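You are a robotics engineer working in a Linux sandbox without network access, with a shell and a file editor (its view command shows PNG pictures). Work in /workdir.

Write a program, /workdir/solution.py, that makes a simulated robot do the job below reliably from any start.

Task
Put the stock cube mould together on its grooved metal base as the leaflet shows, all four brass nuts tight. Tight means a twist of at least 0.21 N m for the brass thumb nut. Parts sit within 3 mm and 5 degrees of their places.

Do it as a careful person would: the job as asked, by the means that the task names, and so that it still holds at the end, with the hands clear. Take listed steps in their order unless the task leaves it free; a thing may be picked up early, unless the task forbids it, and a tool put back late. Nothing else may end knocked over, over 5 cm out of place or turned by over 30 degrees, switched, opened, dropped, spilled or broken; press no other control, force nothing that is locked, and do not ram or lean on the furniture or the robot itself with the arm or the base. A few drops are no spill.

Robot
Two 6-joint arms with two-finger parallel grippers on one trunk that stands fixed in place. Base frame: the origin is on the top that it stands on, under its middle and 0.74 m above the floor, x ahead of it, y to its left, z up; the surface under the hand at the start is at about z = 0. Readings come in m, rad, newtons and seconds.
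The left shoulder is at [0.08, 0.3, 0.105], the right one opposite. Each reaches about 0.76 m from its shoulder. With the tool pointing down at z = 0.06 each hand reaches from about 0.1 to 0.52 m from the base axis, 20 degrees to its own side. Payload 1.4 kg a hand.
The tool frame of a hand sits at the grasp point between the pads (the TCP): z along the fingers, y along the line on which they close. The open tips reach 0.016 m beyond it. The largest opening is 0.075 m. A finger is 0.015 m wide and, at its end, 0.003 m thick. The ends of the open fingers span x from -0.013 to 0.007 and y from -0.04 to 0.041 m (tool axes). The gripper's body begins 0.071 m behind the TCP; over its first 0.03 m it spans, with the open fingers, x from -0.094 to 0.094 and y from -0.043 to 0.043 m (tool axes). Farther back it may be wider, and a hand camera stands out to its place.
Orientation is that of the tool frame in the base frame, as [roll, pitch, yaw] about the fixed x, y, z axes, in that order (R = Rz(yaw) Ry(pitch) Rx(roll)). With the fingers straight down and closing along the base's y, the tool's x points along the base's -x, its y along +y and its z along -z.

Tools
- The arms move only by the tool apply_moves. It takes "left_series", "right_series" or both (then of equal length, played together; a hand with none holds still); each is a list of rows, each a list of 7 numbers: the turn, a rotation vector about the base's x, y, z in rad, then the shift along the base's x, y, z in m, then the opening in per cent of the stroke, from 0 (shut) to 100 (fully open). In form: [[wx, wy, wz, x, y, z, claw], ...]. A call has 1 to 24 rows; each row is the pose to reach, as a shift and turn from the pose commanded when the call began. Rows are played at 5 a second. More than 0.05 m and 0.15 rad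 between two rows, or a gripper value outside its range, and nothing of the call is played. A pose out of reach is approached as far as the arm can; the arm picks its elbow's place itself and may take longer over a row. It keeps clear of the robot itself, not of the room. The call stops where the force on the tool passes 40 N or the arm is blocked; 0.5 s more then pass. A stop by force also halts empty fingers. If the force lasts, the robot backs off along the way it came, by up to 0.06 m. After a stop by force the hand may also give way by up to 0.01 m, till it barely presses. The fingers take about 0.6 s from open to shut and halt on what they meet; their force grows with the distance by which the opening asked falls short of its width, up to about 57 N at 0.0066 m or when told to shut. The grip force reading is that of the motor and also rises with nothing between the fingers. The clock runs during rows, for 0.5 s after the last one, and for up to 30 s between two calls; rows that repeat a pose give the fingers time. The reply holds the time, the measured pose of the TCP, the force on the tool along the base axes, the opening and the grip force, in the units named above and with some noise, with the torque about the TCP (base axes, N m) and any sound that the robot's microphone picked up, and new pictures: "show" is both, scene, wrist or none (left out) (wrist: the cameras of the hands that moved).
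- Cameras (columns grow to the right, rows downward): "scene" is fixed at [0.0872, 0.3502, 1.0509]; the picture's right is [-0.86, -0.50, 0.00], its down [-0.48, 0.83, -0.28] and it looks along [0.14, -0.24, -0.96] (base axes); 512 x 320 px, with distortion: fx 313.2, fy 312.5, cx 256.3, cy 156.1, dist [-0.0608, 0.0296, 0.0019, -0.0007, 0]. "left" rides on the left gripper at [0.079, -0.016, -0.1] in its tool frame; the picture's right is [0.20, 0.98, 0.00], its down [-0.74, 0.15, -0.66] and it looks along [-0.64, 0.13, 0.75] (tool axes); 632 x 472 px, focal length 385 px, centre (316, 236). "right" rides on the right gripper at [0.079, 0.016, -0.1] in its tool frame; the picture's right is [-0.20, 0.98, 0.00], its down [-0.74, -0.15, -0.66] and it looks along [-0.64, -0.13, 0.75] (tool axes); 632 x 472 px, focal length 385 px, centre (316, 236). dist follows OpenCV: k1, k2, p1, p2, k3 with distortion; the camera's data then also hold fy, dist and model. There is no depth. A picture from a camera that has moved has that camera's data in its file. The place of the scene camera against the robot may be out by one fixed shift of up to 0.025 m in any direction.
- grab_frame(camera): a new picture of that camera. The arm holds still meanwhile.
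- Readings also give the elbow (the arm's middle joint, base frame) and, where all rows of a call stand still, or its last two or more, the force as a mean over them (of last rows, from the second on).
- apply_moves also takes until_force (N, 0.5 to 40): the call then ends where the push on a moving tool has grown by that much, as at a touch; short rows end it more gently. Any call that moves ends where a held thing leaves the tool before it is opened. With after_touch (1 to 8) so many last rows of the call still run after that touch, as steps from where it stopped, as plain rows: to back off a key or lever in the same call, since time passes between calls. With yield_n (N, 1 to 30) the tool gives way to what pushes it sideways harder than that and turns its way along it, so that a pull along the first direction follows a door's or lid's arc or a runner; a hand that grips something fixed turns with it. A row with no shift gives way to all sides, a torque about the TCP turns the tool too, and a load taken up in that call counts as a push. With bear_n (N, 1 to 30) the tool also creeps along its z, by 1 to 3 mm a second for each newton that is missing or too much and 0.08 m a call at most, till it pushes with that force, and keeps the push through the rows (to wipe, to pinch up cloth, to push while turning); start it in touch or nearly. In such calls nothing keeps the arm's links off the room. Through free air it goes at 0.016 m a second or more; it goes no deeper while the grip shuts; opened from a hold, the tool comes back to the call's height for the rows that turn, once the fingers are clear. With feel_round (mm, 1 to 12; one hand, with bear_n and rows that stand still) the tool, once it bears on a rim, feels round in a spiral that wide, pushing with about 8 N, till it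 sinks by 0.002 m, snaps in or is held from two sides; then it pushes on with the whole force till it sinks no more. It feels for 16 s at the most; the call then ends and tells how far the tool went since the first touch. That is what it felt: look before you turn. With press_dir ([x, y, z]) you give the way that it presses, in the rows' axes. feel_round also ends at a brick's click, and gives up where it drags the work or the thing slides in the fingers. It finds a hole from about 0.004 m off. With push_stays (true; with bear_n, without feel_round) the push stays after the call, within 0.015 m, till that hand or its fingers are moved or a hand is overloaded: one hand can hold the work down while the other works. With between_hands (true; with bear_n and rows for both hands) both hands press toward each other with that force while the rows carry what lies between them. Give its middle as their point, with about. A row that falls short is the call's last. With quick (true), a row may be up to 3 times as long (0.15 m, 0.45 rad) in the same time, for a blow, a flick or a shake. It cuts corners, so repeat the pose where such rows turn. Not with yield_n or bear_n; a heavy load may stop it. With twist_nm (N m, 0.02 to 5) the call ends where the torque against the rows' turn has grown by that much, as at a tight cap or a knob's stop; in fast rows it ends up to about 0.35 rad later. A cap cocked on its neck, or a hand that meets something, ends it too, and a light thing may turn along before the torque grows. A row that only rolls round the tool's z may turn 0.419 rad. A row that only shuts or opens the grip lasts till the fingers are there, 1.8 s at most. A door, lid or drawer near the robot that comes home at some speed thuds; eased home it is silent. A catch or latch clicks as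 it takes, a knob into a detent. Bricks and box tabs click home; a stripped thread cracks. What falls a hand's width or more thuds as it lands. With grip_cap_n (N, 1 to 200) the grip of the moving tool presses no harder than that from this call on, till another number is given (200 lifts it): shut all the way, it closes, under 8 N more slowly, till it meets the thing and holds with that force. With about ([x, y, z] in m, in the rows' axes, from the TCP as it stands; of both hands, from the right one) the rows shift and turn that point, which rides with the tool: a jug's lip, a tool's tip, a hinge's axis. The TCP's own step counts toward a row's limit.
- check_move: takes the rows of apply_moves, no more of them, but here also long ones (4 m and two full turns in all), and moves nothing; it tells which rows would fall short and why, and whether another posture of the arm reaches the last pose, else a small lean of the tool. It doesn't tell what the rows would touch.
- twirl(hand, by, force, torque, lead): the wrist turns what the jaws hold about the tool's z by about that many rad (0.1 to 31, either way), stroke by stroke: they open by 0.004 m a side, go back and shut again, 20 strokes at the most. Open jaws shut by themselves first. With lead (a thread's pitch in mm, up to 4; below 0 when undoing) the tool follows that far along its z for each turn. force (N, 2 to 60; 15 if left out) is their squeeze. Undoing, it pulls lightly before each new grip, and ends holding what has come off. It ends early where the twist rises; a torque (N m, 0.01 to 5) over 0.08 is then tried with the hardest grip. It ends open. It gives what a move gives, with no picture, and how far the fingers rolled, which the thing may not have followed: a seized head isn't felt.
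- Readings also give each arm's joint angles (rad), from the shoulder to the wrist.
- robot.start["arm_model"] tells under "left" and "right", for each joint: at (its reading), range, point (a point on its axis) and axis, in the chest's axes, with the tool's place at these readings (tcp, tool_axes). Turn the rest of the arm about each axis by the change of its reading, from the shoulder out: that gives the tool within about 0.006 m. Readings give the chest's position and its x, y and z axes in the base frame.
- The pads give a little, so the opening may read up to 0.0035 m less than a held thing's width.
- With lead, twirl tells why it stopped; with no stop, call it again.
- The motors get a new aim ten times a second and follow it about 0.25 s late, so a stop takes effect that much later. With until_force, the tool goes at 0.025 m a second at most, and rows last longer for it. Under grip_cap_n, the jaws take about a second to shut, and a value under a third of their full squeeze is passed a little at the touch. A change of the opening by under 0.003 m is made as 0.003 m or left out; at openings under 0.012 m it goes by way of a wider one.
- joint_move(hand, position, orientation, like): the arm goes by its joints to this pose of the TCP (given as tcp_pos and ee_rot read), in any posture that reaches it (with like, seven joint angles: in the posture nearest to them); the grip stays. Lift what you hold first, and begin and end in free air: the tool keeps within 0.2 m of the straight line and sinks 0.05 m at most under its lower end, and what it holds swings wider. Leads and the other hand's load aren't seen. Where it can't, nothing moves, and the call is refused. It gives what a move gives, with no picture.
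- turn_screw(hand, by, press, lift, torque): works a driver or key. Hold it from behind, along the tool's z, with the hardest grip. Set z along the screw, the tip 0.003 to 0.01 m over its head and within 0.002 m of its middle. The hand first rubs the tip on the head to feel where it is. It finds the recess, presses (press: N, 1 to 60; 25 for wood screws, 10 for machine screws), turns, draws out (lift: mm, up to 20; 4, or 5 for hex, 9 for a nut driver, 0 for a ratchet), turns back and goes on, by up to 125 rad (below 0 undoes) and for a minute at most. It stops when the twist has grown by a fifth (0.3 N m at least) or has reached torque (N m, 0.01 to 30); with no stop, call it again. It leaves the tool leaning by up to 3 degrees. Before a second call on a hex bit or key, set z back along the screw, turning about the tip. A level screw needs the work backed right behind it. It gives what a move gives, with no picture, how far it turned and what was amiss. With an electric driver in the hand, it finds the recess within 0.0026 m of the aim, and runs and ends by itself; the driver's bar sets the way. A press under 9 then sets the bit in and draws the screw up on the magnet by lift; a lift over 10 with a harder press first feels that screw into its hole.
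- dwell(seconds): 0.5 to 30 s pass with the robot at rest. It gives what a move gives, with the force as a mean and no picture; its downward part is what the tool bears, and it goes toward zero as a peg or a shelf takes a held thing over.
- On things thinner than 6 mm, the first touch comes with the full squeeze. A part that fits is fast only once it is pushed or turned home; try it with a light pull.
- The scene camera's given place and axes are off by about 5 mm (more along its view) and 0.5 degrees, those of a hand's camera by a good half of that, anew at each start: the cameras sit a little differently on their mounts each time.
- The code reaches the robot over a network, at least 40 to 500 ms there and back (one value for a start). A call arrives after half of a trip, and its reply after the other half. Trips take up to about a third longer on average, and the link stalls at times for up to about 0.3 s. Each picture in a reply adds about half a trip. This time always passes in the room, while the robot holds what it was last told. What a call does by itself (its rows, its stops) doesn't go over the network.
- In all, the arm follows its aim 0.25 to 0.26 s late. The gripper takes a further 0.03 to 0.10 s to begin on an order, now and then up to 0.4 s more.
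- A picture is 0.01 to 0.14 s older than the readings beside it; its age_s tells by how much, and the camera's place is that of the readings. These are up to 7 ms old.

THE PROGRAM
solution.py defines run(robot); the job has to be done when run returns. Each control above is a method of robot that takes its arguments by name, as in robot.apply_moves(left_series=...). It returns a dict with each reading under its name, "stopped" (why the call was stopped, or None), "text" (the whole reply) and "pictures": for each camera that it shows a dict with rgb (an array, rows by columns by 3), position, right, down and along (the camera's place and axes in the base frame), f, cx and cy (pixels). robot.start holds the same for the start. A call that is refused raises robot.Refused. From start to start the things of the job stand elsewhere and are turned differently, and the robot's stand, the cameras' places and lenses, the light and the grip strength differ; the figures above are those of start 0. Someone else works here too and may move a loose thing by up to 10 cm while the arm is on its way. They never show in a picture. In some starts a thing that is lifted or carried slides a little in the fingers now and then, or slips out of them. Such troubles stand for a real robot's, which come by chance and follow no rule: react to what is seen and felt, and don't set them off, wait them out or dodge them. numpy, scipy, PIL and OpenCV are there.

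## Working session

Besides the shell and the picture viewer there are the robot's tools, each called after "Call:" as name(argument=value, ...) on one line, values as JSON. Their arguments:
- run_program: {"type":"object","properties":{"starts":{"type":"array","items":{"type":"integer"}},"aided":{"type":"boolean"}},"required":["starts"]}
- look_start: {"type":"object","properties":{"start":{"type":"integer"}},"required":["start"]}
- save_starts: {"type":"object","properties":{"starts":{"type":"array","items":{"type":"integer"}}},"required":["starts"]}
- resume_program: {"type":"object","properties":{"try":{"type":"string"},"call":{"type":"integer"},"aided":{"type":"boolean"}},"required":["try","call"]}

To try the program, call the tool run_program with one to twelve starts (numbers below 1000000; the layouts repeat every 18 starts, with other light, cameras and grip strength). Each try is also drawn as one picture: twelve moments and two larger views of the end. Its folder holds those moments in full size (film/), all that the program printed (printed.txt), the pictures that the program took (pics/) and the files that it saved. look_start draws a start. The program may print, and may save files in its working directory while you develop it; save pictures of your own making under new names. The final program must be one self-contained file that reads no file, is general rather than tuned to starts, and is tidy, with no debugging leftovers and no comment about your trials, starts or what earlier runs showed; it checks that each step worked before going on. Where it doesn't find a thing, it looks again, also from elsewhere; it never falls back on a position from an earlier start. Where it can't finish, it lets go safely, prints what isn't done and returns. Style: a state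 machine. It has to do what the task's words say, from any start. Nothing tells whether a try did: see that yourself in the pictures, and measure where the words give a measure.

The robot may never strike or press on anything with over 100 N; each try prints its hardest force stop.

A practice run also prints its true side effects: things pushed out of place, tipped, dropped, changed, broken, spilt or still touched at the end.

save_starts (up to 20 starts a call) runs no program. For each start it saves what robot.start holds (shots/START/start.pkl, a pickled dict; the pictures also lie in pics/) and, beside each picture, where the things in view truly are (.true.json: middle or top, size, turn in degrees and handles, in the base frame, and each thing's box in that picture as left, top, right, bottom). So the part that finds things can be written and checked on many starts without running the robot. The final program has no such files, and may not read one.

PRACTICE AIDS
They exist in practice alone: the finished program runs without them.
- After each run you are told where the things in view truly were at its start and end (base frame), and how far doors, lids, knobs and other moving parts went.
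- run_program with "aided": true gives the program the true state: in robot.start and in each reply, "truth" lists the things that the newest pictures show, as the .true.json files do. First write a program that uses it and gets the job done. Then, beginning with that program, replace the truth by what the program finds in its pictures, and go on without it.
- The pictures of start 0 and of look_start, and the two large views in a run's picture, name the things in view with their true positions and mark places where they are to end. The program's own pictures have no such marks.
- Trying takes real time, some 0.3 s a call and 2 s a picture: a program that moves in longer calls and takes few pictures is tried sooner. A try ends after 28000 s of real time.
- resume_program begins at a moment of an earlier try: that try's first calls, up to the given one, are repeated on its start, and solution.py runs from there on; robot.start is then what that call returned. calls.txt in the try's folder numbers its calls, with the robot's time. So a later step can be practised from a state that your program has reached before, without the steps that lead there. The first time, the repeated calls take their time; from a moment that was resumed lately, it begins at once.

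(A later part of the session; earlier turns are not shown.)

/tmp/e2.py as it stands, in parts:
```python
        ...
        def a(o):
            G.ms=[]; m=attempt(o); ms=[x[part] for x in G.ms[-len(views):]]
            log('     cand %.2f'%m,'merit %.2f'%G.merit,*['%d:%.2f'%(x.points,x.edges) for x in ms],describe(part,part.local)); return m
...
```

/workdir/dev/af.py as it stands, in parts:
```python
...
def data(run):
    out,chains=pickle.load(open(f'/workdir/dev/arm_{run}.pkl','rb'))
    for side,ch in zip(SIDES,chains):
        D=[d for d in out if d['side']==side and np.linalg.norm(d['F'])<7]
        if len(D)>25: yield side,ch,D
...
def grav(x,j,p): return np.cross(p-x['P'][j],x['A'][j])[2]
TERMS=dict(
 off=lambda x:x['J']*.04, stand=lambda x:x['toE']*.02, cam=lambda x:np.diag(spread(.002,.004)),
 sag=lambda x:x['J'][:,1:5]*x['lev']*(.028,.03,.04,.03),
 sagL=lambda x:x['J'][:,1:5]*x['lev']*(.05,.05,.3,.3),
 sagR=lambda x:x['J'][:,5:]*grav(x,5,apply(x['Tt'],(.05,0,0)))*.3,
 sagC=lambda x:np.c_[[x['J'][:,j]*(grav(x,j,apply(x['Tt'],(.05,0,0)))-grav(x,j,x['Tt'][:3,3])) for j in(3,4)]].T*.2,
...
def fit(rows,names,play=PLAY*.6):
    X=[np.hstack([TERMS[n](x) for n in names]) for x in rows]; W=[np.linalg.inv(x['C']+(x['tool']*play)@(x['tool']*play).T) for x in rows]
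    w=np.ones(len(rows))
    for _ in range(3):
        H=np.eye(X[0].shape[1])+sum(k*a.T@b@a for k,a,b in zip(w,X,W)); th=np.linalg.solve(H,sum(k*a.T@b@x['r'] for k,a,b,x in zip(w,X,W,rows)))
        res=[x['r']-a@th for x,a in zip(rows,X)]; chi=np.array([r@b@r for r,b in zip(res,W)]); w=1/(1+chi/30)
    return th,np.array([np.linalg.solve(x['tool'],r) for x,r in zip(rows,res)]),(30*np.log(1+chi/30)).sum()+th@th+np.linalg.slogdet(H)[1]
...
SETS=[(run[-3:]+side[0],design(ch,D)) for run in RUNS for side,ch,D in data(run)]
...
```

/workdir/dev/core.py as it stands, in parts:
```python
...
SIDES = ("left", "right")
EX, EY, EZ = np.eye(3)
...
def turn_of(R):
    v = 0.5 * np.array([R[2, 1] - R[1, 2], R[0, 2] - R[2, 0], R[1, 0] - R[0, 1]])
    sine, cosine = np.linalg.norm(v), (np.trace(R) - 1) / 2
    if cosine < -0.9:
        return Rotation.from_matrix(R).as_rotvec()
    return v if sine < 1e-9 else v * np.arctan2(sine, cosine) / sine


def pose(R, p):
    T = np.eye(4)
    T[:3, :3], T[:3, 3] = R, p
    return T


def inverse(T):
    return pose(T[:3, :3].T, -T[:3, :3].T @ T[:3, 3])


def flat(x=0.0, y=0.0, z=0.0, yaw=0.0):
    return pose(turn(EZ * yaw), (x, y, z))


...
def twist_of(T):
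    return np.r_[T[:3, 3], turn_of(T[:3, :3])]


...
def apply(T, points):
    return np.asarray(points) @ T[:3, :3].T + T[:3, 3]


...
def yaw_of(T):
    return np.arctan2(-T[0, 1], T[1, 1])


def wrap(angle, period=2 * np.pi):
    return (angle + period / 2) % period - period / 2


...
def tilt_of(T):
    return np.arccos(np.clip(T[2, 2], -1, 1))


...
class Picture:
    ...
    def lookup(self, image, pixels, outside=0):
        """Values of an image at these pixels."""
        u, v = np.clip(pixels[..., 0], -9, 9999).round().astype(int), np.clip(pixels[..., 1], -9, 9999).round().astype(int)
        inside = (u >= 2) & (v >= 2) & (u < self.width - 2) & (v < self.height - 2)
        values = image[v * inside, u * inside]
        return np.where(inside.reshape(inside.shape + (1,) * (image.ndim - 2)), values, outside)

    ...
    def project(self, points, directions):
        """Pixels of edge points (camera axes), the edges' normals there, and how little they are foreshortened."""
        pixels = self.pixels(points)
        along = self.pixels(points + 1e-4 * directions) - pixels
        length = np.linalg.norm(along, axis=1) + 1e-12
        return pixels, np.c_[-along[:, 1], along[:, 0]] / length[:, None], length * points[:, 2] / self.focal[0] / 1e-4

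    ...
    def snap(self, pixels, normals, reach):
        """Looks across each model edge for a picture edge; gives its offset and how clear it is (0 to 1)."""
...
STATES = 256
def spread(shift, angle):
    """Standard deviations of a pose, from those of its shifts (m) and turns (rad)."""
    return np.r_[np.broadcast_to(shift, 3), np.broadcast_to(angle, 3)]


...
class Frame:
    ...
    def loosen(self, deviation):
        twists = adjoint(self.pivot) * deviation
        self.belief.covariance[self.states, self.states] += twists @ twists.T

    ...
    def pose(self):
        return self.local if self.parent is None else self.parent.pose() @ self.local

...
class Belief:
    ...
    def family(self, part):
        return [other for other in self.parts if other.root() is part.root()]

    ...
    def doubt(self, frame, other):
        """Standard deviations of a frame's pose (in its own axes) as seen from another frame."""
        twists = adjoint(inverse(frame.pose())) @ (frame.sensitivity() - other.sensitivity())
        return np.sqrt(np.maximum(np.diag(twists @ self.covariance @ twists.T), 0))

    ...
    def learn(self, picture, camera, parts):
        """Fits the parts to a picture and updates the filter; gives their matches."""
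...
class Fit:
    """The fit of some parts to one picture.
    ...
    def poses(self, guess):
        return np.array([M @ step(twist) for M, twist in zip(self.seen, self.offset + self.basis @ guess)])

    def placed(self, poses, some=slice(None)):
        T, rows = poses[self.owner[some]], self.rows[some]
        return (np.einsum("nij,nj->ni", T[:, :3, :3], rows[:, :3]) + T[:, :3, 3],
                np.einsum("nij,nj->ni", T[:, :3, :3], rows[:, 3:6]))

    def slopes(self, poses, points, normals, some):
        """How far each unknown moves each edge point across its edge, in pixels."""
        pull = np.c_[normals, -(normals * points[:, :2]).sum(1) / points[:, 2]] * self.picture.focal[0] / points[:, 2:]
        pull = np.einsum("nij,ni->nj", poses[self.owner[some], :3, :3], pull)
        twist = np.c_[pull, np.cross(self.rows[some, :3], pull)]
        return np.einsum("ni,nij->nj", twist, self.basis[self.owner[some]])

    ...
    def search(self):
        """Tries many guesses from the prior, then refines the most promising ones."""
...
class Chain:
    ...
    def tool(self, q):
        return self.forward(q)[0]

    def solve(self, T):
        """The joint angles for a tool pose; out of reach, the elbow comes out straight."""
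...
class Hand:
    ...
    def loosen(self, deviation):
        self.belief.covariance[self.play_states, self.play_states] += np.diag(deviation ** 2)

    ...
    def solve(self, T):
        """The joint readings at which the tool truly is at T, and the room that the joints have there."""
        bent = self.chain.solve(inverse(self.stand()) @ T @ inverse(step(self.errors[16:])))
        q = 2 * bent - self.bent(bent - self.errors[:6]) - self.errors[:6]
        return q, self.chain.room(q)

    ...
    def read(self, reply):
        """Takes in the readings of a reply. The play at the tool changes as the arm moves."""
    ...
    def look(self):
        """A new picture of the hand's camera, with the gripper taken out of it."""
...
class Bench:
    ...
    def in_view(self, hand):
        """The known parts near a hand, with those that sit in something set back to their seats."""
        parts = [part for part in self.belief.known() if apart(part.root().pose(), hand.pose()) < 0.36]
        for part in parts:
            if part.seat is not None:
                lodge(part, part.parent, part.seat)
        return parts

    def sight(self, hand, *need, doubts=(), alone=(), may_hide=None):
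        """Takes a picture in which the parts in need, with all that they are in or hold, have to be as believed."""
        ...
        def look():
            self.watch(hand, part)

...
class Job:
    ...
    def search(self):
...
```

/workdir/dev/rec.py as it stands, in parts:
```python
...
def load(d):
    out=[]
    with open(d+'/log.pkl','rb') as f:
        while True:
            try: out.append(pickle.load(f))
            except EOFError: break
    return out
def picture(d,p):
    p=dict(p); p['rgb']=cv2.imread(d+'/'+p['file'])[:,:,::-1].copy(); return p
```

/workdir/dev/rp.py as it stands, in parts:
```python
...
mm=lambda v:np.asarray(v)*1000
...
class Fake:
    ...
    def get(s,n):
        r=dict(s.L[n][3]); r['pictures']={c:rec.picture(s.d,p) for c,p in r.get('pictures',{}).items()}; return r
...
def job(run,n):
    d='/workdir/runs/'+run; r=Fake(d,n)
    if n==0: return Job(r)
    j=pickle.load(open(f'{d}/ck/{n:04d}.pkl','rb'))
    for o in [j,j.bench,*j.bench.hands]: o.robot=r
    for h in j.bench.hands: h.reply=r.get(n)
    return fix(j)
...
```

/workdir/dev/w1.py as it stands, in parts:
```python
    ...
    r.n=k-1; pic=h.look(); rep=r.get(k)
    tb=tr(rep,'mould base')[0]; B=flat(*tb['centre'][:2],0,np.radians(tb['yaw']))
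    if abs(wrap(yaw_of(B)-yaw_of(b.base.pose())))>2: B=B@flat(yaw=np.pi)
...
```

```bash
cd /workdir && cat > dev/w2.py <<'E'
"""lens check: w2.py run..."""
import sys,re; sys.path.insert(0,'/workdir/dev')
from rp import *
def normal(b,pic,cam,parts):
    f=Fit(b,pic,cam,parts,np.zeros(STATES)); poses=f.poses(f.origin); some=np.arange(len(f.rows))
    P,D=f.placed(poses,some); px,nr,_=pic.project(P,D); free=pic.lookup(pic.free,px)>0
    some,P,px,nr=some[free],P[free],px[free],nr[free]
    off,cl=pic.snap(px,nr,3); S=f.slopes(poses,P,nr,some); w=f.rows[some,12]*cl**2/(1+(off/1.2)**2)**2/0.5**2
    xy=(px-pic.centre); r2=((xy/pic.focal)**2).sum(1)
    L=np.c_[(nr*xy).sum(1),(nr*xy).sum(1)*r2,nr[:,0],nr[:,1]]
    A=np.c_[L,S]; H=A.T@(A*w[:,None]); H[4:,4:]+=np.eye(S.shape[1]); g=A.T@(w*off)
    K=H[:4,4:]@np.linalg.inv(H[4:,4:]); return H[:4,:4]-K@H[4:,:4], g[:4]-K@g[4:]
for run in sys.argv[1:]:
    st=[(int(m[1]),m[2]) for l in open(f'/workdir/runs/{run}/dbg.txt') if (m:=re.search(r'^\[(\d+)\] STATE (\w+)',l))]
    acc={s:[np.zeros((4,4)),np.zeros(4),0] for s in SIDES}; info={}
    for (n,name),(end,_) in zip(st,st[1:]):
        if name not in('inspect',) or end==n: continue
        j=job(run,n); b=j.bench; r=j.robot
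        for k in range(n+1,end+1):
            if r.L[k][1]!='apply_moves': continue
            h=b.hands[0 if 'left_series' in r.L[k][2] else 1]
            if not r.L[k][3].get('pictures'): h.read(r.get(k)); continue
            r.n=k-1
            ok=b.sight(h,b.base)
            if not ok or ok[0].edges<.6: continue
            fam=b.belief.family(b.base)
            for _ in range(2): h.loosen(spread(.005,.02)); b.in_view(h); b.belief.learn(h.picture,h.camera,fam)
            h.loosen(spread(.05,.2))
            for p in fam: p.loosen(spread(.0002,.001))
            H,g=normal(b.belief,h.picture,h.camera,fam); a=acc[h.side]; a[0]+=H; a[1]+=g; a[2]+=1; info[h.side]=(h.picture.focal,h.picture.centre,h.picture.dist)
    for s,(H,g,n) in acc.items():
        if n: print(run,s,n,info[s],'f,k1(1e-3),cx,cy',np.linalg.solve(H,g)*(1e3,1e3,1,1),'+-',np.sqrt(np.diag(np.linalg.inv(H)))*(1e3,1e3,1,1),'f only %.1f'%(1e3*g[0]/H[0,0]),flush=True)
E
OMP_NUM_THREADS=1 python3 dev/w2.py 031_start316 031_start306 031_start314 & OMP_NUM_THREADS=1 python3 dev/w2.py 031_start319 031_start315 031_start309; wait
```

```text
031_start319 left 11 (array([385., 385.]), array([315.5, 235.5]), None) f,k1(1e-3),cx,cy [ 3.2  0.5 -1.   1.2] +- [0.8 0.5 0.2 0.3] f only 0.5
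031_start319 right 6 (array([385., 385.]), array([315.5, 235.5]), None) f,k1(1e-3),cx,cy [ 6.9 -1.7 -0.5  2.7] +- [2.7 1.8 0.6 0.8] f only 0.4
031_start316 left 9 (array([385., 385.]), array([315.5, 235.5]), None) f,k1(1e-3),cx,cy [ 2.6 -0.2 -0.9  2.5] +- [0.7 0.6 0.2 0.5] f only 0.5
031_start316 right 9 (array([385., 385.]), array([315.5, 235.5]), None) f,k1(1e-3),cx,cy [-0.4  2.1 -0.4  0.1] +- [1.3 1.2 0.3 0.6] f only -0.0
031_start315 left 12 (array([385., 385.]), array([315.5, 235.5]), None) f,k1(1e-3),cx,cy [ 2.8 -0.6 -1.3  1.7] +- [0.7 0.5 0.2 0.3] f only -0.3
031_start315 right 5 (array([385., 385.]), array([315.5, 235.5]), None) f,k1(1e-3),cx,cy [-2.2 -4.1 -0.3  0.6] +- [2.6 1.9 0.6 1. ] f only -1.8
031_start306 left 15 (array([385., 385.]), array([315.5, 235.5]), None) f,k1(1e-3),cx,cy [ 4.   0.9 -0.1  1.8] +- [0.8 0.5 0.2 0.3] f only 0.6
031_start306 right 2 (array([385., 385.]), array([315.5, 235.5]), None) f,k1(1e-3),cx,cy [ 6.8 -7.6 -1.3  3.6] +- [4.  4.5 1.  1.6] f only 0.0
031_start309 left 13 (array([385., 385.]), array([315.5, 235.5]), None) f,k1(1e-3),cx,cy [ 3.8  0.2 -0.2  2. ] +- [0.8 0.5 0.2 0.3] f only 0.4
031_start309 right 4 (array([385., 385.]), array([315.5, 235.5]), None) f,k1(1e-3),cx,cy [0.3 0.8 1.5 0.7] +- [3.2 2.8 0.6 1.3] f only -2.3
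031_start314 left 13 (array([385., 385.]), array([315.5, 235.5]), None) f,k1(1e-3),cx,cy [ 3.2  1.5 -0.3  2.1] +- [0.9 0.5 0.2 0.3] f only -1.1
031_start314 right 5 (array([385., 385.]), array([315.5, 235.5]), None) f,k1(1e-3),cx,cy [ 4.4  1.1 -0.3  2.6] +- [3.1 2.3 0.7 1. ] f only -0.1
```

```bash
cd /workdir && cat > dev/w3.py <<'E'
import sys; sys.path.insert(0,'/workdir/dev')
from rp import *
run='031_start316'
def tr(r,name):
    return [u for u in r.get('truth') or [] if name in u['name']]
for ck,ks in ((509,(511,)),(513,(515,520,536)),(551,(553,)),(556,(558,564,570)),(647,(649,653))):
  for k in ks:
    j=job(run,ck); b=j.bench; r=j.robot; h=b.hands[1]
    for q in range(ck+1,k): 
        if r.L[q][1]=='apply_moves': h.read(r.get(q))
    r.n=k-1; pic=h.look(); rep=r.get(k); p=h.held
    given=inverse(h.reading)@pic.place
    print(k,'cam vs given',mm(twist_of(inverse(given)@h.camera.local)),'q',h.q*100,'tool',mm(h.pose()[:3,3]),'bar z',mm(apply(p.pose(),EZ*.006)),[ (u['centre'],u['foot_top_z']) for u in tr(rep,'bar')])
    print('    err',mm(h.errors[:16]))
    L0=p.local
    for it in range(5):
        p.loosen(spread((.004,.001,.002),.02)); m=b.belief.learn(pic,h.camera,[p])
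        if it in(0,4): print('      ',mm(twist_of(inverse(L0)@p.local)),'%d:%.2f'%(m[p].points,m[p].edges),mm(b.belief.doubt(p,h.camera)))
E
OMP_NUM_THREADS=1 python3 dev/w3.py
```

```text
511 cam vs given [ 2.6  0.7 -0.3  6.3 -6.6 -8.9] q [  -4.2   18.8  187.2  118.1  148.  -153.7] tool [ 367.7 -337.7   59.2] bar z [ 367.6 -335.3   46.7] [([0.35, -0.336, 0.047], [0.041, 0.053]), ([0.125, -0.471, 0.006], [0.0, 0.012])]
    err [  10.1   -3.2   20.9 -128.8  -14.8  -59.5   -8.3   -6.    11.2   -6.9   19.3   12.2  -17.6   38.3   37.5   11.4]
       [-0.2  0.7 -0.1 -3.2  5.8 -4.7] 80:0.91 [ 2.7  0.3  0.9 21.1 13.   4.2]
       [ 0.2  0.7 -0.1 -6.2  8.2 -5.2] 81:0.92 [ 3.6  0.5  1.1 35.1 15.5  4.8]
515 cam vs given [ 2.1  0.9 -0.1  5.8 -4.4 -7.1] q [ 38.3  38.8 145.3 131.  164.6  65.5] tool [ 377.7 -150.6   98.8] bar z [ 380.3 -150.5   85.9] [([0.367, -0.154, 0.086], [0.077, 0.095]), ([0.125, -0.471, 0.006], [0.0, 0.012])]
    err [  10.1   -3.5   20.5 -128.5  -14.9  -58.5   -8.3   -6.    11.1   -7.    19.2   12.3  -17.7   40.    37.8   11.2]
       [ 0.8 -0.3 -0.7  2.  -0.9  3.3] 80:0.93 [ 2.7  0.3  0.8 18.  12.9  4.2]
       [ 3.1 -0.5 -1.3  4.9  7.2  0.8] 80:0.96 [ 3.4  0.3  0.9 20.3 15.   4.8]
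520 cam vs given [ 2.9  0.6  0.   4.9 -5.2 -7.2] q [ 37.9  38.4 149.3 126.2 163.7  64.7] tool [ 378.8 -150.1   89.4] bar z [ 381.5 -149.9   76.6] [([0.368, -0.153, 0.078], [0.069, 0.088]), ([0.125, -0.471, 0.006], [0.0, 0.012])]
    err [  10.1   -3.5   20.5 -128.5  -14.9  -58.5   -8.3   -6.    11.1   -7.    19.2   12.3  -17.7   40.    37.8   11.2]
       [ 0.4  0.  -0.5  0.8 -0.3 -1.2] 81:0.90 [ 2.7  0.3  0.9 21.3 12.9  4.2]
       [ 3.8 -0.7 -2.3 16.5  0.7  2.9] 83:0.92 [ 3.4  0.4  1.  23.5 15.   4.9]
536 cam vs given [ 2.6  1.1 -0.2  7.  -5.2 -6.3] q [ 38.2  38.7 155.3 119.7 164.7  65.4] tool [ 378.4 -150.8   72.5] bar z [ 381.1 -150.6   59.7] [([0.368, -0.153, 0.062], [0.054, 0.07]), ([0.125, -0.471, 0.006], [0.0, 0.012])]
    err [  10.1   -3.5   20.5 -128.5  -14.9  -58.5   -8.3   -6.    11.1   -7.    19.2   12.3  -17.7   40.    37.8   11.2]
       [-0.5 -0.6 -1.3  5.6 -0.4  6.4] 70:0.91 [ 2.7  0.4  0.9 21.5 13.8  4.5]
       [ 1.8 -0.7 -2.  14.9  8.3  3.5] 71:0.95 [ 3.7  0.6  1.2 37.  16.   5.3]
553 cam vs given [ 2.4  1.1 -0.2  9.7 -3.8 -5.8] q [-105.7  -36.9  238.1  106.4  182.7  101.2] tool [ 144.8 -469.6   60.4] bar z [ 142.6 -474.2   47.2] [([0.368, -0.153, 0.06], [0.054, 0.066]), ([0.119, -0.47, 0.047], [0.041, 0.054])]
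    err [   9.6   -2.8   16.8 -124.9  -14.2  -57.2   -8.1   -6.     9.9   -6.1   17.1   13.2  -18.8   43.9   35.2   13.2]
       [ 0.7 -0.1  1.4 -3.8  5.4 -3.5] 86:0.96 [ 3.1  0.3  0.6 17.3 10.2  4.1]
       [ 2.  -0.2  1.2 -8.2  9.9 -4.9] 89:0.94 [ 1.6  0.3  0.5 19.2  6.2  3. ]
558 cam vs given [ 2.5  1.   0.   6.5 -4.2 -6.3] q [ 65.7  62.  108.3 134.2 183.6  90.9] tool [405.4 -33.3 103.1] bar z [410.6 -34.8  90.6] [([0.368, -0.153, 0.06], [0.054, 0.066]), ([0.395, -0.037, 0.095], [0.085, 0.104])]
    err [   9.6   -2.8   16.5 -124.6  -14.   -57.4   -8.1   -6.     9.8   -6.    16.9   13.2  -19.4   45.3   36.    12.9]
       [-0.2  0.4  1.  -2.7 10.7 -4.4] 84:0.96 [ 3.   0.3  0.6 17.  10.   4.1]
       [ 0.4  0.4  1.  -3.9 14.2 -5.4] 86:0.94 [ 1.9  0.3  0.5 19.   7.   3.3]
564 cam vs given [ 2.6  1.   0.1  6.5 -5.2 -6.7] q [ 65.5  60.4 111.5 132.8 179.9  90.3] tool [399.4 -31.3 100.5] bar z [404.3 -32.5  87.9] [([0.368, -0.153, 0.06], [0.054, 0.066]), ([0.388, -0.035, 0.092], [0.086, 0.098])]
    err [   9.6   -2.8   16.5 -124.6  -14.   -57.4   -8.1   -6.     9.8   -6.    16.9   13.2  -19.4   45.3   36.    12.9]
       [-0.1  0.4  1.  -2.8 10.9 -4.2] 84:0.98 [ 3.   0.3  0.6 17.  10.   4. ]
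       [ 0.5  0.4  1.  -4.4 14.2 -5. ] 85:0.96 [ 1.7  0.3  0.5 19.   6.6  3.1]
570 cam vs given [ 2.2  0.9 -0.   6.5 -4.5 -5.3] q [ 66.2  59.6 115.3 128.8 181.6  91.8] tool [400.  -29.4  94.2] bar z [405.1 -30.7  81.7] [([0.368, -0.153, 0.06], [0.054, 0.066]), ([0.39, -0.033, 0.086], [0.078, 0.094])]
    err [   9.6   -2.8   16.5 -124.6  -14.   -57.4   -8.1   -6.     9.8   -6.    16.9   13.2  -19.4   45.3   36.    12.9]
       [-0.2  0.4  1.  -3.1 11.7 -4.5] 84:0.98 [ 3.   0.3  0.6 17.   9.9  4. ]
       [-0.1  0.4  1.1 -5.1 13.4 -4.9] 86:0.96 [ 1.2  0.3  0.5 19.   5.6  2.9]
649 cam vs given [ 1.9  0.6 -0.2  2.8 -0.6 -2. ] q [ 68.2  55.1 120.5 125.3 185.   93.2] tool [395.6 -29.8 101.6] bar z [404.1 -31.9  89.1] [([0.368, -0.153, 0.06], [0.054, 0.066]), ([0.386, -0.032, 0.092], [0.085, 0.099])]
    err [   9.7    1.5   11.  -118.6  -10.1  -56.1   -7.7   -6.1    8.6   -5.5   11.2   13.9  -41.1   55.9   58.    -3.5]
       [-3.6  0.6  1.4  1.5  1.3 -0.8] 90:0.93 [ 1.3  0.3  0.5 17.4  5.2  2.9]
       [-4.6  0.8  1.7 10.8  0.6 -0.2] 87:0.97 [ 0.5  0.2  0.4 18.7  4.2  2.7]
653 cam vs given [ 2.   0.4  0.   2.4 -0.2 -2.5] q [ 67.3  54.1 121.9 124.  184.2  92.4] tool [397.2 -31.6 101.8] bar z [405.6 -33.7  89.3] [([0.368, -0.153, 0.06], [0.054, 0.066]), ([0.388, -0.034, 0.093], [0.086, 0.1])]
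    err [   9.7    1.5   11.  -118.6  -10.1  -56.1   -7.7   -6.1    8.6   -5.5   11.2   13.9  -41.1   55.9   58.    -3.5]
       [-0.6  0.5  1.   2.   8.9 -3.9] 93:0.91 [ 1.9  0.3  0.5 17.5  6.2  3. ]
       [-4.6  0.8  1.8 11.3  0.7 -0.7] 87:0.97 [ 0.5  0.3  0.4 18.7  4.2  2.6]
```

```bash
cd /workdir && (OMP_NUM_THREADS=1 timeout 570 python3 dev/ex.py 031_start316 & OMP_NUM_THREADS=1 timeout 570 python3 dev/ex.py 031_start314; wait)
```

```text
031_start314 169
031_start316 307
```

```bash
cd /workdir && OMP_NUM_THREADS=1 python3 dev/af.py; cat > dev/w4.py <<'E'
import sys; sys.path.insert(0,'/workdir/dev')
from af import *
for name,rows in SETS:
    if name in sys.argv[1:]:
        th,res,c=fit(rows,B); print(name,th)
        last=None; grp=[]
        for x,r in zip(rows,res):
            if last is not None and np.abs(x['q']-last).max()>.15:
                print(grp[0][0]['k'],len(grp),grp[0][0]['state'],np.mean([g[0]['q'] for g in grp],0)*100,'tilt %.2f'%(np.pi-tilt_of(grp[0][0]['Tt'])),mm(np.median([g[1] for g in grp],0))); grp=[]
            if not grp: last=x['q']
            grp.append((x,r))
E
OMP_NUM_THREADS=1 python3 dev/w4.py 316r 226r
```

```text
         220l   220r   222r   223r   226l   226r   232l   232r   233l   233r   314l   316l   316r
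n          60    109    158    137     73    126     82    103    116     49    157    103    204
base      198    402    489    444    262   1316    312    317    298    170    589    375   1719 [1.  0.8 0.6 3.  3.3 2.7]
sagL        5      4      7      7      8    -19      4      6      4      2      2      5    -70 [1.  0.8 0.6 3.  3.3 2.7]
sagR        0     -0      1     -0     -0    -74      1     -6      0     -1    -16     -0    -27 [1.  0.8 0.6 3.  3.3 2.3]
sagC        3     -4      5      7      5    -23      4      6      7      4     -1      5    -22 [1.  0.8 0.6 3.  3.3 2.5]
gain       10    -14      6    -11     13   -194      2     -6     11     -3    -21      8   -217 [0.9 0.7 0.6 3.  3.4 2.2]
sin1        5    -12     -3    -46      4   -201     -1    -17      7     -4    -58      3   -247 [0.9 0.7 0.6 2.9 3.3 2. ]
sin2        2     -7    -10    -47      1   -205    -10    -20      3     -3    -50     -0   -265 [0.9 0.7 0.6 2.9 3.3 2. ]
length      3      6      4     -1      1   -148      3    -13      2     -1      6      3   -153 [0.9 0.8 0.6 2.9 3.2 2.6]
twist       1     -6      4     -0    -10   -441     -7    -24      2    -11    -23     -0   -300 [0.8 0.7 0.6 3.  3.4 2.2]
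flex       17     10      9     -5     12    -45     -5     -4     18     16    -21     18     -3 [1.  0.7 0.6 2.9 3.2 2.6]
226r [-0.3 -0.7  3.3 -2.7  0.  -0.3  0.1  0.4  0.7 -0.1  0.2 -0.1 -1.1  3.6 -3.8 -0.5  0.6  0.1  2.6 -4.1 -1.9 -0.8]
47 5 fit [ 39.8  50.  145.6 103.  122.6 -84.6] tilt 0.46 [-5.6  0.8  0.8 -5.9  4.1  0.3]
80 4 fit [ 41.   35.7 167.8  88.4 115.3 -81. ] tilt 0.55 [-6.7 -1.4  3.  -6.2  2.7  2.4]
444 1 inspect [ 52.7 -15.7 191.6 128.2 157.6   3. ] tilt 0.22 [ 1.1 -0.1 -0.6 -3.4 11.3 -3.3]
477 1 inspect [ 37.5  41.9 137.4 137.4 162.8  64.4] tilt 0.10 [-1.9  0.1  0.2 -1.9 -4.8 -1.5]
492 5 fit [ 65.1  62.5 113.8 129.1 180.7  90.8] tilt 0.30 [ 0.5 -1.2 -1.3 -1.2 -5.4 -0.1]
521 3 fit [  71.5   10.5  179.3  135.3  157.  -162.2] tilt 0.01 [-0.3  1.2 -0.  -1.8  0.2 -1.8]
543 4 fit [ 77.9  47.9 129.1 129.3 156.8   3.4] tilt 0.19 [ 2.4  4.1 -0.8  4.4 -5.6 -2.9]
569 2 fit [ 33.6  42.2 136.9 110.4 175.2  49.5] tilt 0.38 [-2.7  0.3 -0.1 -1.6  8.4 -1.5]
606 1 inspect [ 55.7  63.8 101.9 112.8 180.6  48.8] tilt 0.52 [ 0.9 -0.9 -2.8 -4.9  0.2  0.3]
608 1 screw [ 30.   62.6 102.4 140.6 158.3   5.1] tilt 0.20 [-1.3 -2.   0.6 -2.7  2.4  3.5]
611 26 screw [  31.9   63.7  110.6  144.1  138.6 -113.3] tilt 0.20 [ 0.3  0.3 -0.4  4.   0.8  0.1]
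724 1 screw [ 64.4  26.8 154.6 143.4 156.4 -39.9] tilt 0.01 [ 0.8  2.2 -0.5  3.9  0.2 -2.3]
727 12 screw [  70.     6.2  190.4  128.9  157.3 -193.3] tilt 0.00 [-0.5 -0.2  0.4 -1.7  1.4 -7.8]
796 1 screw [ 51.3  58.3 113.6 103.3 159.5   9.7] tilt 0.50 [ 0.8  1.9 -2.6 -8.3  6.2  2.7]
799 32 screw [ 43.   79.7  86.1 135.7 113.1 -99.8] tilt 0.50 [ 0.5 -0.9  0.1 -4.1 -0.7  4.1]
1031 1 screw [ 30.6  62.3 105.2 137.9 156.9   3.5] tilt 0.20 [-0.9 -0.9  0.3 -3.7  0.6  0.5]
1034 3 screw [  32.    63.9  111.8  144.6  138.3 -122.7] tilt 0.19 [ 0.6  0.3 -0.1  3.   0.9 -0.4]
1055 1 screw [ 63.8  26.9 156.4 141.8 157.4 -40.3] tilt 0.00 [ 0.   1.8 -0.6  3.9  1.8 -1.6]
1058 2 screw [  70.     6.1  191.6  126.8  157.4 -192.9] tilt 0.01 [-0.1 -0.2  0.9 -3.6  1.2 -7.5]
1073 1 screw [ 51.6  58.6 116.5 100.5 156.5   4.8] tilt 0.50 [-0.6  3.4 -2.4 -6.1 -0.6 -1.1]
1076 6 screw [  42.9   84.4   79.   143.2  110.8 -111.3] tilt 0.51 [ 2.1 -1.3 -0.1  0.1 -1.7  4.8]
1119 1 screw [ 50.5  58.8 114.6 101.7 157.4   5.3] tilt 0.50 [-0.2  3.2 -2.3 -9.9  4.3  1.6]
1122 1 screw [  42.    88.1   73.1  147.   107.4 -109.3] tilt 0.52 [ 2.5 -2.  -0.6 -5.8 -3.5  5.9]
1126 1 screw [  43.    77.2   90.5  131.4  113.5 -103.7] tilt 0.50 [-0.5  0.2  0.5 -3.4  0.3  0.3]
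1139 1 screw [ 50.6  58.9 114.7 101.1 157.5   5.5] tilt 0.50 [  0.6   3.   -2.1 -10.9   6.   -0.4]
1146 1 screw [  42.8   78.5   90.1  132.4  112.7 -104.6] tilt 0.50 [ 0.9 -0.5 -0.2 -1.1  1.5  3.7]
1215 1 screw [ 31.2  64.9 103.7 138.  155.9   3.1] tilt 0.19 [-1.8 -0.8  0.3 -5.8  1.9  0.5]
1218 2 screw [  31.4   64.3  111.3  145.4  137.6 -123.2] tilt 0.20 [ 0.6  0.6 -0.4  3.1 -0.  -0.1]
1227 1 screw [ 63.7  24.9 159.4 138.9 156.9 -40.9] tilt 0.02 [-0.1  1.9 -0.6  2.   2.7 -3.1]
1230 1 screw [  70.1    9.2  189.   129.2  157.9 -192.6] tilt 0.02 [ 0.3 -0.6  0.4 -0.3  3.2 -7.9]
1237 1 screw [ 51.6  55.1 120.6  96.6 156.5   5. ] tilt 0.53 [-1.   3.1 -2.  -5.7  0.7 -2.3]
316r [-0.3 -0.5  2.7 -2.   0.1 -0.3  0.1  0.4  0.4  0.  -0.2 -0.1 -0.9  3.8 -3.8 -0.7  0.4  0.5  3.8 -7.6 -3.6  1.2]
97 6 fit [ 40.   48.9 146.4 103.6 125.4 -84. ] tilt 0.42 [-4.6  1.8  0.5 -6.5  6.2 -0.5]
139 2 fit [ 41.4  33.7 167.6  89.6 117.  -80.3] tilt 0.54 [-5.6  1.2  2.2 -9.8  2.9  1.3]
499 1 inspect [ 54.  -20.8 194.1 127.2 159.1   6.4] tilt 0.24 [  0.9  -1.3   0.7 -14.   13.4  -0.1]
541 1 inspect [ 37.9  36.1 144.2 132.9 164.9  65.4] tilt 0.13 [-0.6  0.6 -1.1 -4.9 -6.4  0.5]
558 19 fit [ 66.2  59.2 115.3 128.7 181.3  91.7] tilt 0.33 [ 1.5 -0.8 -1.1 -1.8 -1.7  0.4]
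620 52 fit [ 68.6  52.  128.1 118.1 187.2  93.2] tilt 0.34 [-0.1 -0.1 -0.3 -0.6  0.1 -1.3]
792 1 fit [ 70.   47.2 141.8 103.2 192.3  93.6] tilt 0.47 [-2.8  0.6  0.8  0.1 -0.5  2.9]
901 5 fit [  72.5    9.   181.9  132.7  158.3 -159.6] tilt 0.01 [ 0.3  0.8 -0.4 -8.3 -2.9 -1.9]
931 6 fit [ 78.2  46.  133.  125.2 157.1   4.7] tilt 0.21 [ 2.8  5.  -1.2 -0.2 -2.5 -0.4]
962 8 fit [ 33.2  42.3 140.2 107.3 174.8  50.8] tilt 0.38 [-3.2  0.9  0.6 -2.9 13.2  2. ]
1071 1 inspect [ 56.1  60.3 108.5 108.1 181.7  49.9] tilt 0.53 [ 1.9 -1.3 -2.3 -8.2  9.8  3.1]
1073 1 screw [ 29.9  60.1 104.3 138.7 158.3   5.6] tilt 0.21 [-0.4 -1.7 -0.1 -4.   1.6  5.1]
1076 21 screw [  32.    62.   112.9  143.9  138.4 -122. ] tilt 0.20 [ 0.   0.3 -0.4  2.8  1.5  0.3]
1173 1 screw [ 64.4  25.7 156.1 142.9 156.4 -38.5] tilt 0.01 [-1.   2.7 -0.7  4.  -2.6 -2.6]
1176 21 screw [  70.6    5.1  191.5  127.6  157.7 -191.1] tilt 0.01 [-0.5 -0.1  0.5 -1.3 -0.1 -5.2]
1264 1 screw [ 51.4  57.6 117.6 100.3 156.2   5.4] tilt 0.49 [  1.3   4.2  -1.4 -11.   11.9   1.9]
1267 29 screw [  42.7   82.9   80.5  142.   111.4 -109.4] tilt 0.50 [ 0.9 -1.1  0.9 -0.5 -3.   5.5]
1564 1 screw [ 31.6  60.7 108.2 136.8 155.9   4.1] tilt 0.19 [-1.   0.2 -0.6 -6.2 -0.1  1.7]
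1567 5 screw [  32.4   62.7  113.2  145.1  138.3 -131.8] tilt 0.19 [ 0.2  0.5 -0.7  6.3  0.8  0.1]
1601 1 screw [ 64.   25.1 159.1 139.5 158.1 -38.3] tilt 0.01 [-1.   1.8 -0.8  1.9 -3.  -0.6]
1604 4 screw [  70.5    4.8  192.9  125.9  157.5 -191.9] tilt 0.02 [ 0.   0.1  0.7 -1.9 -1.1 -3.4]
1630 1 screw [ 50.7  69.2  92.2 122.4 158.1   5. ] tilt 0.41 [ 1.  -0.3  0.  -5.5 10.2  5.1]
1633 7 screw [ 46.7  83.7  78.6 141.8 122.8 -96. ] tilt 0.42 [ 1.3 -1.5  0.6  0.1  4.5  4.7]
1714 1 screw [ 30.2  60.4 108.6 136.9 156.1   4.3] tilt 0.19 [-1.5  0.2 -0.5 -9.6 -1.8  0.2]
1717 2 screw [  32.    63.1  113.1  145.2  138.2 -131.8] tilt 0.19 [ 0.   0.2 -0.7  7.8  1.4 -1. ]
1725 1 screw [ 64.6  26.9 157.6 140.6 157.2 -37.9] tilt 0.01 [-0.8  1.7 -0.7  4.3 -1.2 -1. ]
1728 2 screw [  71.2    4.8  193.1  125.9  157.8 -191.2] tilt 0.01 [ 0.1  0.1  0.9 -2.3  0.9 -3.8]
1739 1 screw [ 50.7  69.4  95.9 119.3 157.6   5.1] tilt 0.40 [ 1.1  0.  -0.4 -5.7  5.8  0.6]
```

```bash
cd /workdir && cat > dev/w5.py <<'E'
import sys; sys.path.insert(0,'/workdir/dev')
import af
from af import *
def frames(x,j):
    A=x['A'][j]; 
    u=x['P'][j+1]-x['P'][j] if 1<=j<=3 else (x['A'][1] if j==0 else x['A'][5] if j==4 else x['Tt'][:3,0])
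    u=u-A*(A@u); u/=np.linalg.norm(u); return A,u,np.cross(A,u)
C={}
for j in range(6):
    for i,n in enumerate('auv'):
        C[f'rot{j}{n}']=lambda x,j=j,i=i:(x['toE']@np.r_[np.cross(x['P'][j],frames(x,j)[i]),frames(x,j)[i]])[:,None]*.05
        C[f'sh{j}{n}']=lambda x,j=j,i=i:(x['toE'][:,:3]@frames(x,j)[i])[:,None]*.02
    for k in range(6): C[f'g{j}{k}']=lambda x,j=j,k=k:x['J'][:,j:j+1]*(x['q'][k]-(0,.5,1.3,1.2,1.57,0)[k])*.05
    C[f'sagt{j}']=lambda x,j=j:x['J'][:,j:j+1]*grav(x,j,x['Tt'][:3,3])*1.
C['scale']=lambda x:(x['toE'][:,:3]@(x['Tt'][:3,3]))[:,None]*.05
for a in range(3):
    for c in range(3): C[f'aff{a}{c}']=lambda x,a=a,c=c:x['toE'][:,a:a+1]*x['Tt'][c,3]*.05
    C[f'tcpw{a}']=lambda x,a=a:(x['toE']@np.r_[np.cross(x['Tt'][:3,3],np.eye(3)[a]),np.eye(3)[a]])[:,None]*.05
TERMS.update(C)
import functools
for n in list(TERMS):
    def memo(x,f=TERMS[n],n=n):
        if '_'+n not in x: x['_'+n]=f(x)
        return x['_'+n]
    TERMS[n]=memo
for name,rows in SETS:
    if name in sys.argv[1:]:
        # thin out
        keep=[]
        for x in rows:
            if sum(np.abs(x['q']-y['q']).max()<.1 for y in keep)<3: keep.append(x)
        rows=keep; cur=list(B); print(name,len(rows),fit(rows,cur)[2],mm(rows[-1]['err'][:16]))
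        for it in range(4):
            sc=sorted((fit(rows,cur+[n])[2],n) for n in C if n not in cur)
            cur.append(sc[0][1]); th,res,c=fit(rows,cur); print('  ',[(n,round(s)) for s,n in sc[:6]],mm(res.std(0)),th,flush=True)
E
OMP_NUM_THREADS=1 python3 dev/w5.py 316r 226r
```

```text
226r 49 722.0759115075718 [   4.1    2.    21.4 -133.8   -7.9  -50.2  -11.7   -4.8    7.5   -3.4   -5.    16.1   17.4   -6.4   30.7   76. ]
   [('g02', 553), ('g01', 573), ('aff00', 586), ('sh0u', 597), ('sh1a', 597), ('sh2a', 597)] [1.2 1.9 1.  3.2 3.7 3.4] [ 0.  -0.1  1.8 -1.6  0.   0.1  0.1  0.   0.6 -0.  -0.2  0.1 -0.9  0.8 -1.3 -0.6 -0.  -0.3  1.2 -2.  -1.5  1.   0.3]
   [('g34', 460), ('sh1u', 465), ('rot3u', 475), ('aff02', 488), ('sh0u', 490), ('sh1a', 490)] [1.  1.4 0.9 4.7 3.5 4. ] [ 0.1 -0.1  1.6 -1.5  0.2  0.2  0.1 -0.   0.6  0.1  0.1  0.1 -0.5  1.2 -1.6 -0.8  0.7  0.5  1.1 -2.2 -0.3  1.5  0.4  0.5]
   [('sh3v', 424), ('sh4a', 424), ('sh1u', 428), ('g52', 435), ('aff00', 436), ('g51', 440)] [1.  1.2 0.7 3.9 3.9 3.8] [ 0.1 -0.5  1.8 -1.3  0.2  0.2 -0.  -0.1  0.4  0.1  0.   0.1 -0.4  0.8 -1.4 -1.   0.7  0.9  2.6 -0.8 -1.2  1.7  0.3  0.5 -0.3]
   [('g52', 394), ('g51', 399), ('sh1u', 408), ('g31', 410), ('g14', 412), ('g32', 412)] [0.8 1.2 0.7 3.7 4.  2.4] [ 0.2 -0.6  1.7 -1.1  0.3  0.3  0.  -0.1  0.3  0.2  0.1  0.1 -0.4  1.1 -1.6 -1.1  0.6  0.7  2.9 -1.  -1.5  1.7  0.4  0.5 -0.4  0.2]
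316r 53 712.3105050458756 [  10.1    3.6   33.  -143.1   -6.6  -56.5   -7.9   -4.9   11.8   -1.5    3.1   13.1  -18.9   24.    22.6   11.5]
   [('g02', 575), ('aff00', 591), ('g01', 597), ('sh0u', 608), ('sh1a', 608), ('sh2a', 608)] [1.3 1.8 1.1 3.6 4.5 3. ] [ 0.   0.   1.3 -1.2 -0.   0.1  0.1 -0.   0.5 -0.1 -0.4  0.  -0.7 -0.1 -0.4 -0.3  0.3  0.1  1.8 -2.1 -1.2  1.2  0.3]
   [('aff00', 527), ('sh1a', 529), ('sh2a', 529), ('sh3a', 529), ('sh0u', 529), ('sh1u', 531)] [1.3 1.6 1.1 3.6 4.1 2.4] [ 0.  -0.1  0.9 -0.8  0.1  0.  -0.3  0.1  0.3  0.1 -0.4 -0.1 -0.6 -0.1 -0.5 -0.3  0.4  0.5  2.  -1.7  0.1  0.6  0.2  0.4]
   [('g12', 494), ('g13', 496), ('g11', 501), ('g23', 502), ('g34', 509), ('rot3u', 512)] [1.2 1.6 0.9 3.8 4.  2.4] [ 0.  -0.1  1.  -0.8  0.1 -0.  -0.4  0.2  0.3  0.1 -0.4 -0.1 -0.6 -0.2 -0.5 -0.4  0.5  0.7 -0.4  0.2  0.   0.8  0.2  0.5 -0.3]
   [('g34', 481), ('g51', 481), ('rot3u', 483), ('g52', 485), ('g01', 488), ('sagt5', 491)] [1.1 1.4 0.9 3.5 4.2 2.7] [ 0.  -0.1  1.  -0.8  0.2  0.  -0.3  0.1  0.3  0.1 -0.2 -0.1 -0.5 -0.1 -0.7 -0.5  0.9  1.  -0.3 -0.1  0.   1.3  0.3  0.4 -0.3  0.3]
```

```bash
cd /workdir && cat > dev/w6.py <<'E'
import sys; sys.path.insert(0,'/workdir/dev')
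from rp import *
for arg in sys.argv[1:]:
    run,side=arg.split(':')
    out,chains=pickle.load(open(f'/workdir/dev/arm_{run}.pkl','rb')); ch=chains[SIDES.index(side)]; r=Fake('/workdir/runs/'+run,0)
    last=None
    for d in out:
        if d['side']!=side or np.linalg.norm(d['F'])>7: continue
        if last is not None and np.abs(d['q']-last).max()<.15: continue
        last=d['q']; rep=r.L[d['k']][3]
        tb=[u for u in rep['truth'] if u['name']=='mould base'][0]; B=flat(*tb['centre'][:2],0,np.radians(tb['yaw']))
        if abs(wrap(yaw_of(B)-yaw_of(d['base'])))>2: B=B@flat(yaw=np.pi)
        T=B@d['rel']@inverse(d['cam']); R=ch.tool(d['m']); e=T[:3,3]-R[:3,3]
        print(d['k'],d['state'][:3],np.round(d['q']*100).astype(int),'pos',mm(e),'%.1f'%mm(np.linalg.norm(e)),'rot %.0f'%mm(np.linalg.norm(turn_of(T[:3,:3]@R[:3,:3].T))),'dq',np.round(mm(ch.solve(T)-d['m'])).astype(int),tb['centre'][:2],tb['yaw'])
E
OMP_NUM_THREADS=1 python3 dev/w6.py 031_start316:right | head -24;  OMP_NUM_THREADS=1 python3 dev/w6.py 028_start223:right | head -24
```

```text
97 fit [ 40  49 148 101 125 -83] pos [-0.6  9.3  5.8] 11.0 rot 129 dq [  26  -94  122 -137    7  -28] [0.381, -0.094] -103.0
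139 fit [ 41  33 174  82 115 -79] pos [-1.2 10.8  8.2] 13.6 rot 143 dq [  31  -94  109 -135    4  -28] [0.381, -0.094] -103.0
499 ins [ 54 -21 194 127 159   6] pos [-1.5 12.6  2.2] 12.9 rot 127 dq [ 49 -83  54 -83 -10  -9] [0.381, -0.094] -103.0
541 ins [ 38  36 144 133 165  65] pos [-3.6  9.8  1.5] 10.6 rot 128 dq [  33 -108  128 -138   -2  -22] [0.381, -0.094] -103.0
558 fit [ 66  62 108 134 184  91] pos [-7.4 15.4  3.4] 17.4 rot 118 dq [  42 -106  157 -159    6  -13] [0.381, -0.094] -103.0
620 fit [ 66  57 125 119 183  91] pos [-6.2 14.2  3.9] 16.0 rot 105 dq [  39  -82  117 -130    6  -14] [0.381, -0.094] -103.0
792 fit [ 70  47 142 103 192  94] pos [-7.2 14.8  6.1] 17.6 rot 98 dq [  43  -71   92 -109   11   -9] [0.381, -0.094] -103.0
901 fit [  72    9  183  131  158 -161] pos [-6.2 20.4  2.2] 21.5 rot 121 dq [ 68 -73  64 -99  -2  12] [0.381, -0.094] -103.0
931 fit [ 78  47 131 126 157   5] pos [-8.  17.8  1.8] 19.6 rot 119 dq [  55  -76  100 -128   16   -1] [0.381, -0.094] -103.0
962 fit [ 33  44 139 107 175  51] pos [-1.7  8.2  6.3] 10.5 rot 103 dq [  24  -87  109 -116    2  -28] [0.381, -0.094] -103.0
1071 ins [ 56  60 108 108 182  50] pos [-4.4 12.   8.9] 15.5 rot 104 dq [  30  -93  134 -137    6  -23] [0.381, -0.094] -103.0
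1073 scr [ 30  60 104 139 158   6] pos [4.5 5.4 1.4] 7.1 rot 111 dq [  14  -89  131 -141    1  -35] [0.381, -0.094] -103.0
1076 scr [  32   61  113  144  139 -122] pos [5.6 7.6 0.4] 9.5 rot 124 dq [  16  -93  140 -154    4  -32] [0.381, -0.094] -103.0
1173 scr [ 64  26 156 143 156 -39] pos [-3.5 16.8 -3.2] 17.4 rot 119 dq [  53  -71   78 -113   -4    1] [0.381, -0.094] -103.0
1176 scr [  71    4  190  129  159 -191] pos [-7.6 20.9  3. ] 22.4 rot 124 dq [  74  -79   69 -101   -2   20] [0.381, -0.094] -103.0
1264 scr [ 51  58 118 100 156   5] pos [-2.5 12.4  8.5] 15.2 rot 118 dq [  30  -91  131 -144    7  -27] [0.381, -0.094] -103.0
1267 scr [  43   83   80  141  111 -109] pos [12.   8.9 -0.8] 15.0 rot 132 dq [   7  -83  155 -181   -1  -37] [0.381, -0.094] -103.0
1564 scr [ 32  61 108 137 156   4] pos [4.2 5.8 0.5] 7.2 rot 116 dq [  13  -92  137 -149   -3  -36] [0.381, -0.094] -103.0
1567 scr [  33   63  114  145  139 -131] pos [ 5.4  8.5 -0.6] 10.1 rot 127 dq [  16  -96  147 -162   -1  -33] [0.381, -0.094] -103.0
1601 scr [ 64  25 159 139 158 -38] pos [-2.8 15.9 -3. ] 16.4 rot 119 dq [  50  -73   80 -114   -2   -1] [0.381, -0.094] -103.0
1604 scr [  71    4  192  126  158 -191] pos [-7.7 20.7  2.7] 22.2 rot 121 dq [ 72 -76  68 -99  -4  16] [0.381, -0.094] -103.0
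1630 scr [ 51  69  92 122 158   5] pos [ 4.3 11.7  4.6] 13.3 rot 113 dq [  22  -79  129 -150    4  -32] [0.381, -0.094] -103.0
1633 scr [ 46  86  76 142 121 -96] pos [12.1 11.  -0.3] 16.4 rot 127 dq [  13  -78  145 -175    6  -33] [0.381, -0.094] -103.0
1714 scr [ 30  60 109 137 156   4] pos [4.8 5.4 0.5] 7.2 rot 119 dq [  11  -93  138 -151   -6  -41] [0.381, -0.094] -103.0
43 fit [  29   46  148  113  140 -112] pos [0.7 1.6 1.2] 2.1 rot 68 dq [ 28   8 -14  13  55 -14] [0.39, -0.193] -97.0
103 fit [  41   32  170  110  149 -100] pos [1.7 1.  2.2] 2.9 rot 65 dq [ 27   5 -10   8  50 -15] [0.39, -0.193] -97.0
125 fit [ 41  17 188 102 140 -99] pos [1.9 0.5 1.5] 2.4 rot 66 dq [ 30   6 -10   6  54 -12] [0.39, -0.193] -97.0
148 fit [ 11 -10 211  62 165  25] pos [-2.4  0.5  0.6] 2.5 rot 58 dq [ 32   0  -4  14  53 -15] [0.39, -0.193] -97.0
208 fit [ 33  -8 211  55 177  43] pos [-1.2 -2.2  0.7] 2.6 rot 62 dq [ 25   2  -4  11  55 -22] [0.39, -0.193] -97.0
247 fit [ 48 -12 216  58 186  56] pos [-0.  -2.3  0.8] 2.4 rot 64 dq [ 25   8  -9  12  56 -22] [0.39, -0.193] -97.0
371 ins [ 29  -4 182 135 153   3] pos [ 0.3 -0.6  0.4] 0.7 rot 66 dq [ 35   2  -4   3  46 -13] [0.39, -0.193] -97.0
399 ins [  9  37 145 131 153  26] pos [-1.1  0.4 -0.3] 1.3 rot 66 dq [ 28 -11  12 -10  47 -17] [0.39, -0.193] -97.0
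446 fit [ 14   7 184 123 153  42] pos [-1.2 -2.2 -0.2] 2.6 rot 60 dq [ 24  -4   2   1  44 -17] [0.39, -0.193] -97.0
467 fit [ 47  27 162 126 151  83] pos [-0.1 -0.8 -1.4] 1.6 rot 70 dq [ 28   8 -12   8  53 -17] [0.39, -0.193] -97.0
487 fit [  7  51 127 118 152   3] pos [-1.6  1.3  0.2] 2.1 rot 61 dq [ 25   3  -6  12  46 -20] [0.39, -0.193] -97.0
510 fit [ 33  72  93 133 160  46] pos [-1.1  1.  -1.4] 2.0 rot 68 dq [ 25  18 -28  23  53 -20] [0.39, -0.193] -97.0
522 ins [ 32  74  78 145 160  46] pos [-0.7  1.3 -0. ] 1.4 rot 66 dq [ 24  23 -43  31  51 -21] [0.39, -0.193] -97.0
524 scr [  9  60 105 139 149 -34] pos [-0.7  1.5  1. ] 1.9 rot 63 dq [ 25   7 -14  16  45 -21] [0.39, -0.193] -97.0
527 scr [  12   49  132  136  144 -191] pos [0.7 3.5 1.8] 4.0 rot 59 dq [ 24  -2  -1   2  40 -19] [0.39, -0.193] -97.0
595 scr [ 27   6 178 129 152 -40] pos [ 1.  -2.2  1.4] 2.8 rot 61 dq [ 23  -2  -2   3  44 -20] [0.39, -0.194] -97.0
598 scr [  36  -16  209  120  152 -190] pos [1.8 1.2 2.7] 3.4 rot 63 dq [34  1 -4  3 47 -8] [0.39, -0.194] -97.0
667 scr [ 34  80  71 148 153   3] pos [-0.5  0.3  0.3] 0.6 rot 65 dq [ 21  16 -31  23  48 -25] [0.39, -0.194] -97.0
670 scr [  39   72   95  147  142 -151] pos [2.2 0.7 0.9] 2.5 rot 63 dq [ 19  10 -17  10  50 -21] [0.39, -0.194] -97.0
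740 scr [ 63  29 151 133 151 -41] pos [ 2.7 -1.  -0.1] 2.9 rot 69 dq [ 24   8  -7   3  56 -18] [0.39, -0.194] -97.0
743 scr [  70    8  186  120  152 -194] pos [1.6 2.3 1.2] 3.1 rot 71 dq [ 30  11  -9   6  54 -16] [0.39, -0.194] -97.0
814 scr [ 12  69  94 149 153 -42] pos [0.4 1.1 2.1] 2.4 rot 63 dq [ 22  12 -25  22  40 -26] [0.39, -0.194] -97.0
817 scr [  17   43  146  125  152 -197] pos [-0.   3.1  2.6] 4.0 rot 65 dq [ 25  -1  -3   8  44 -21] [0.39, -0.194] -97.0
838 scr [ 27   7 181 127 152 -40] pos [ 1.1 -2.2  2.1] 3.2 rot 63 dq [ 24  -1  -4   5  46 -18] [0.39, -0.194] -97.0
```

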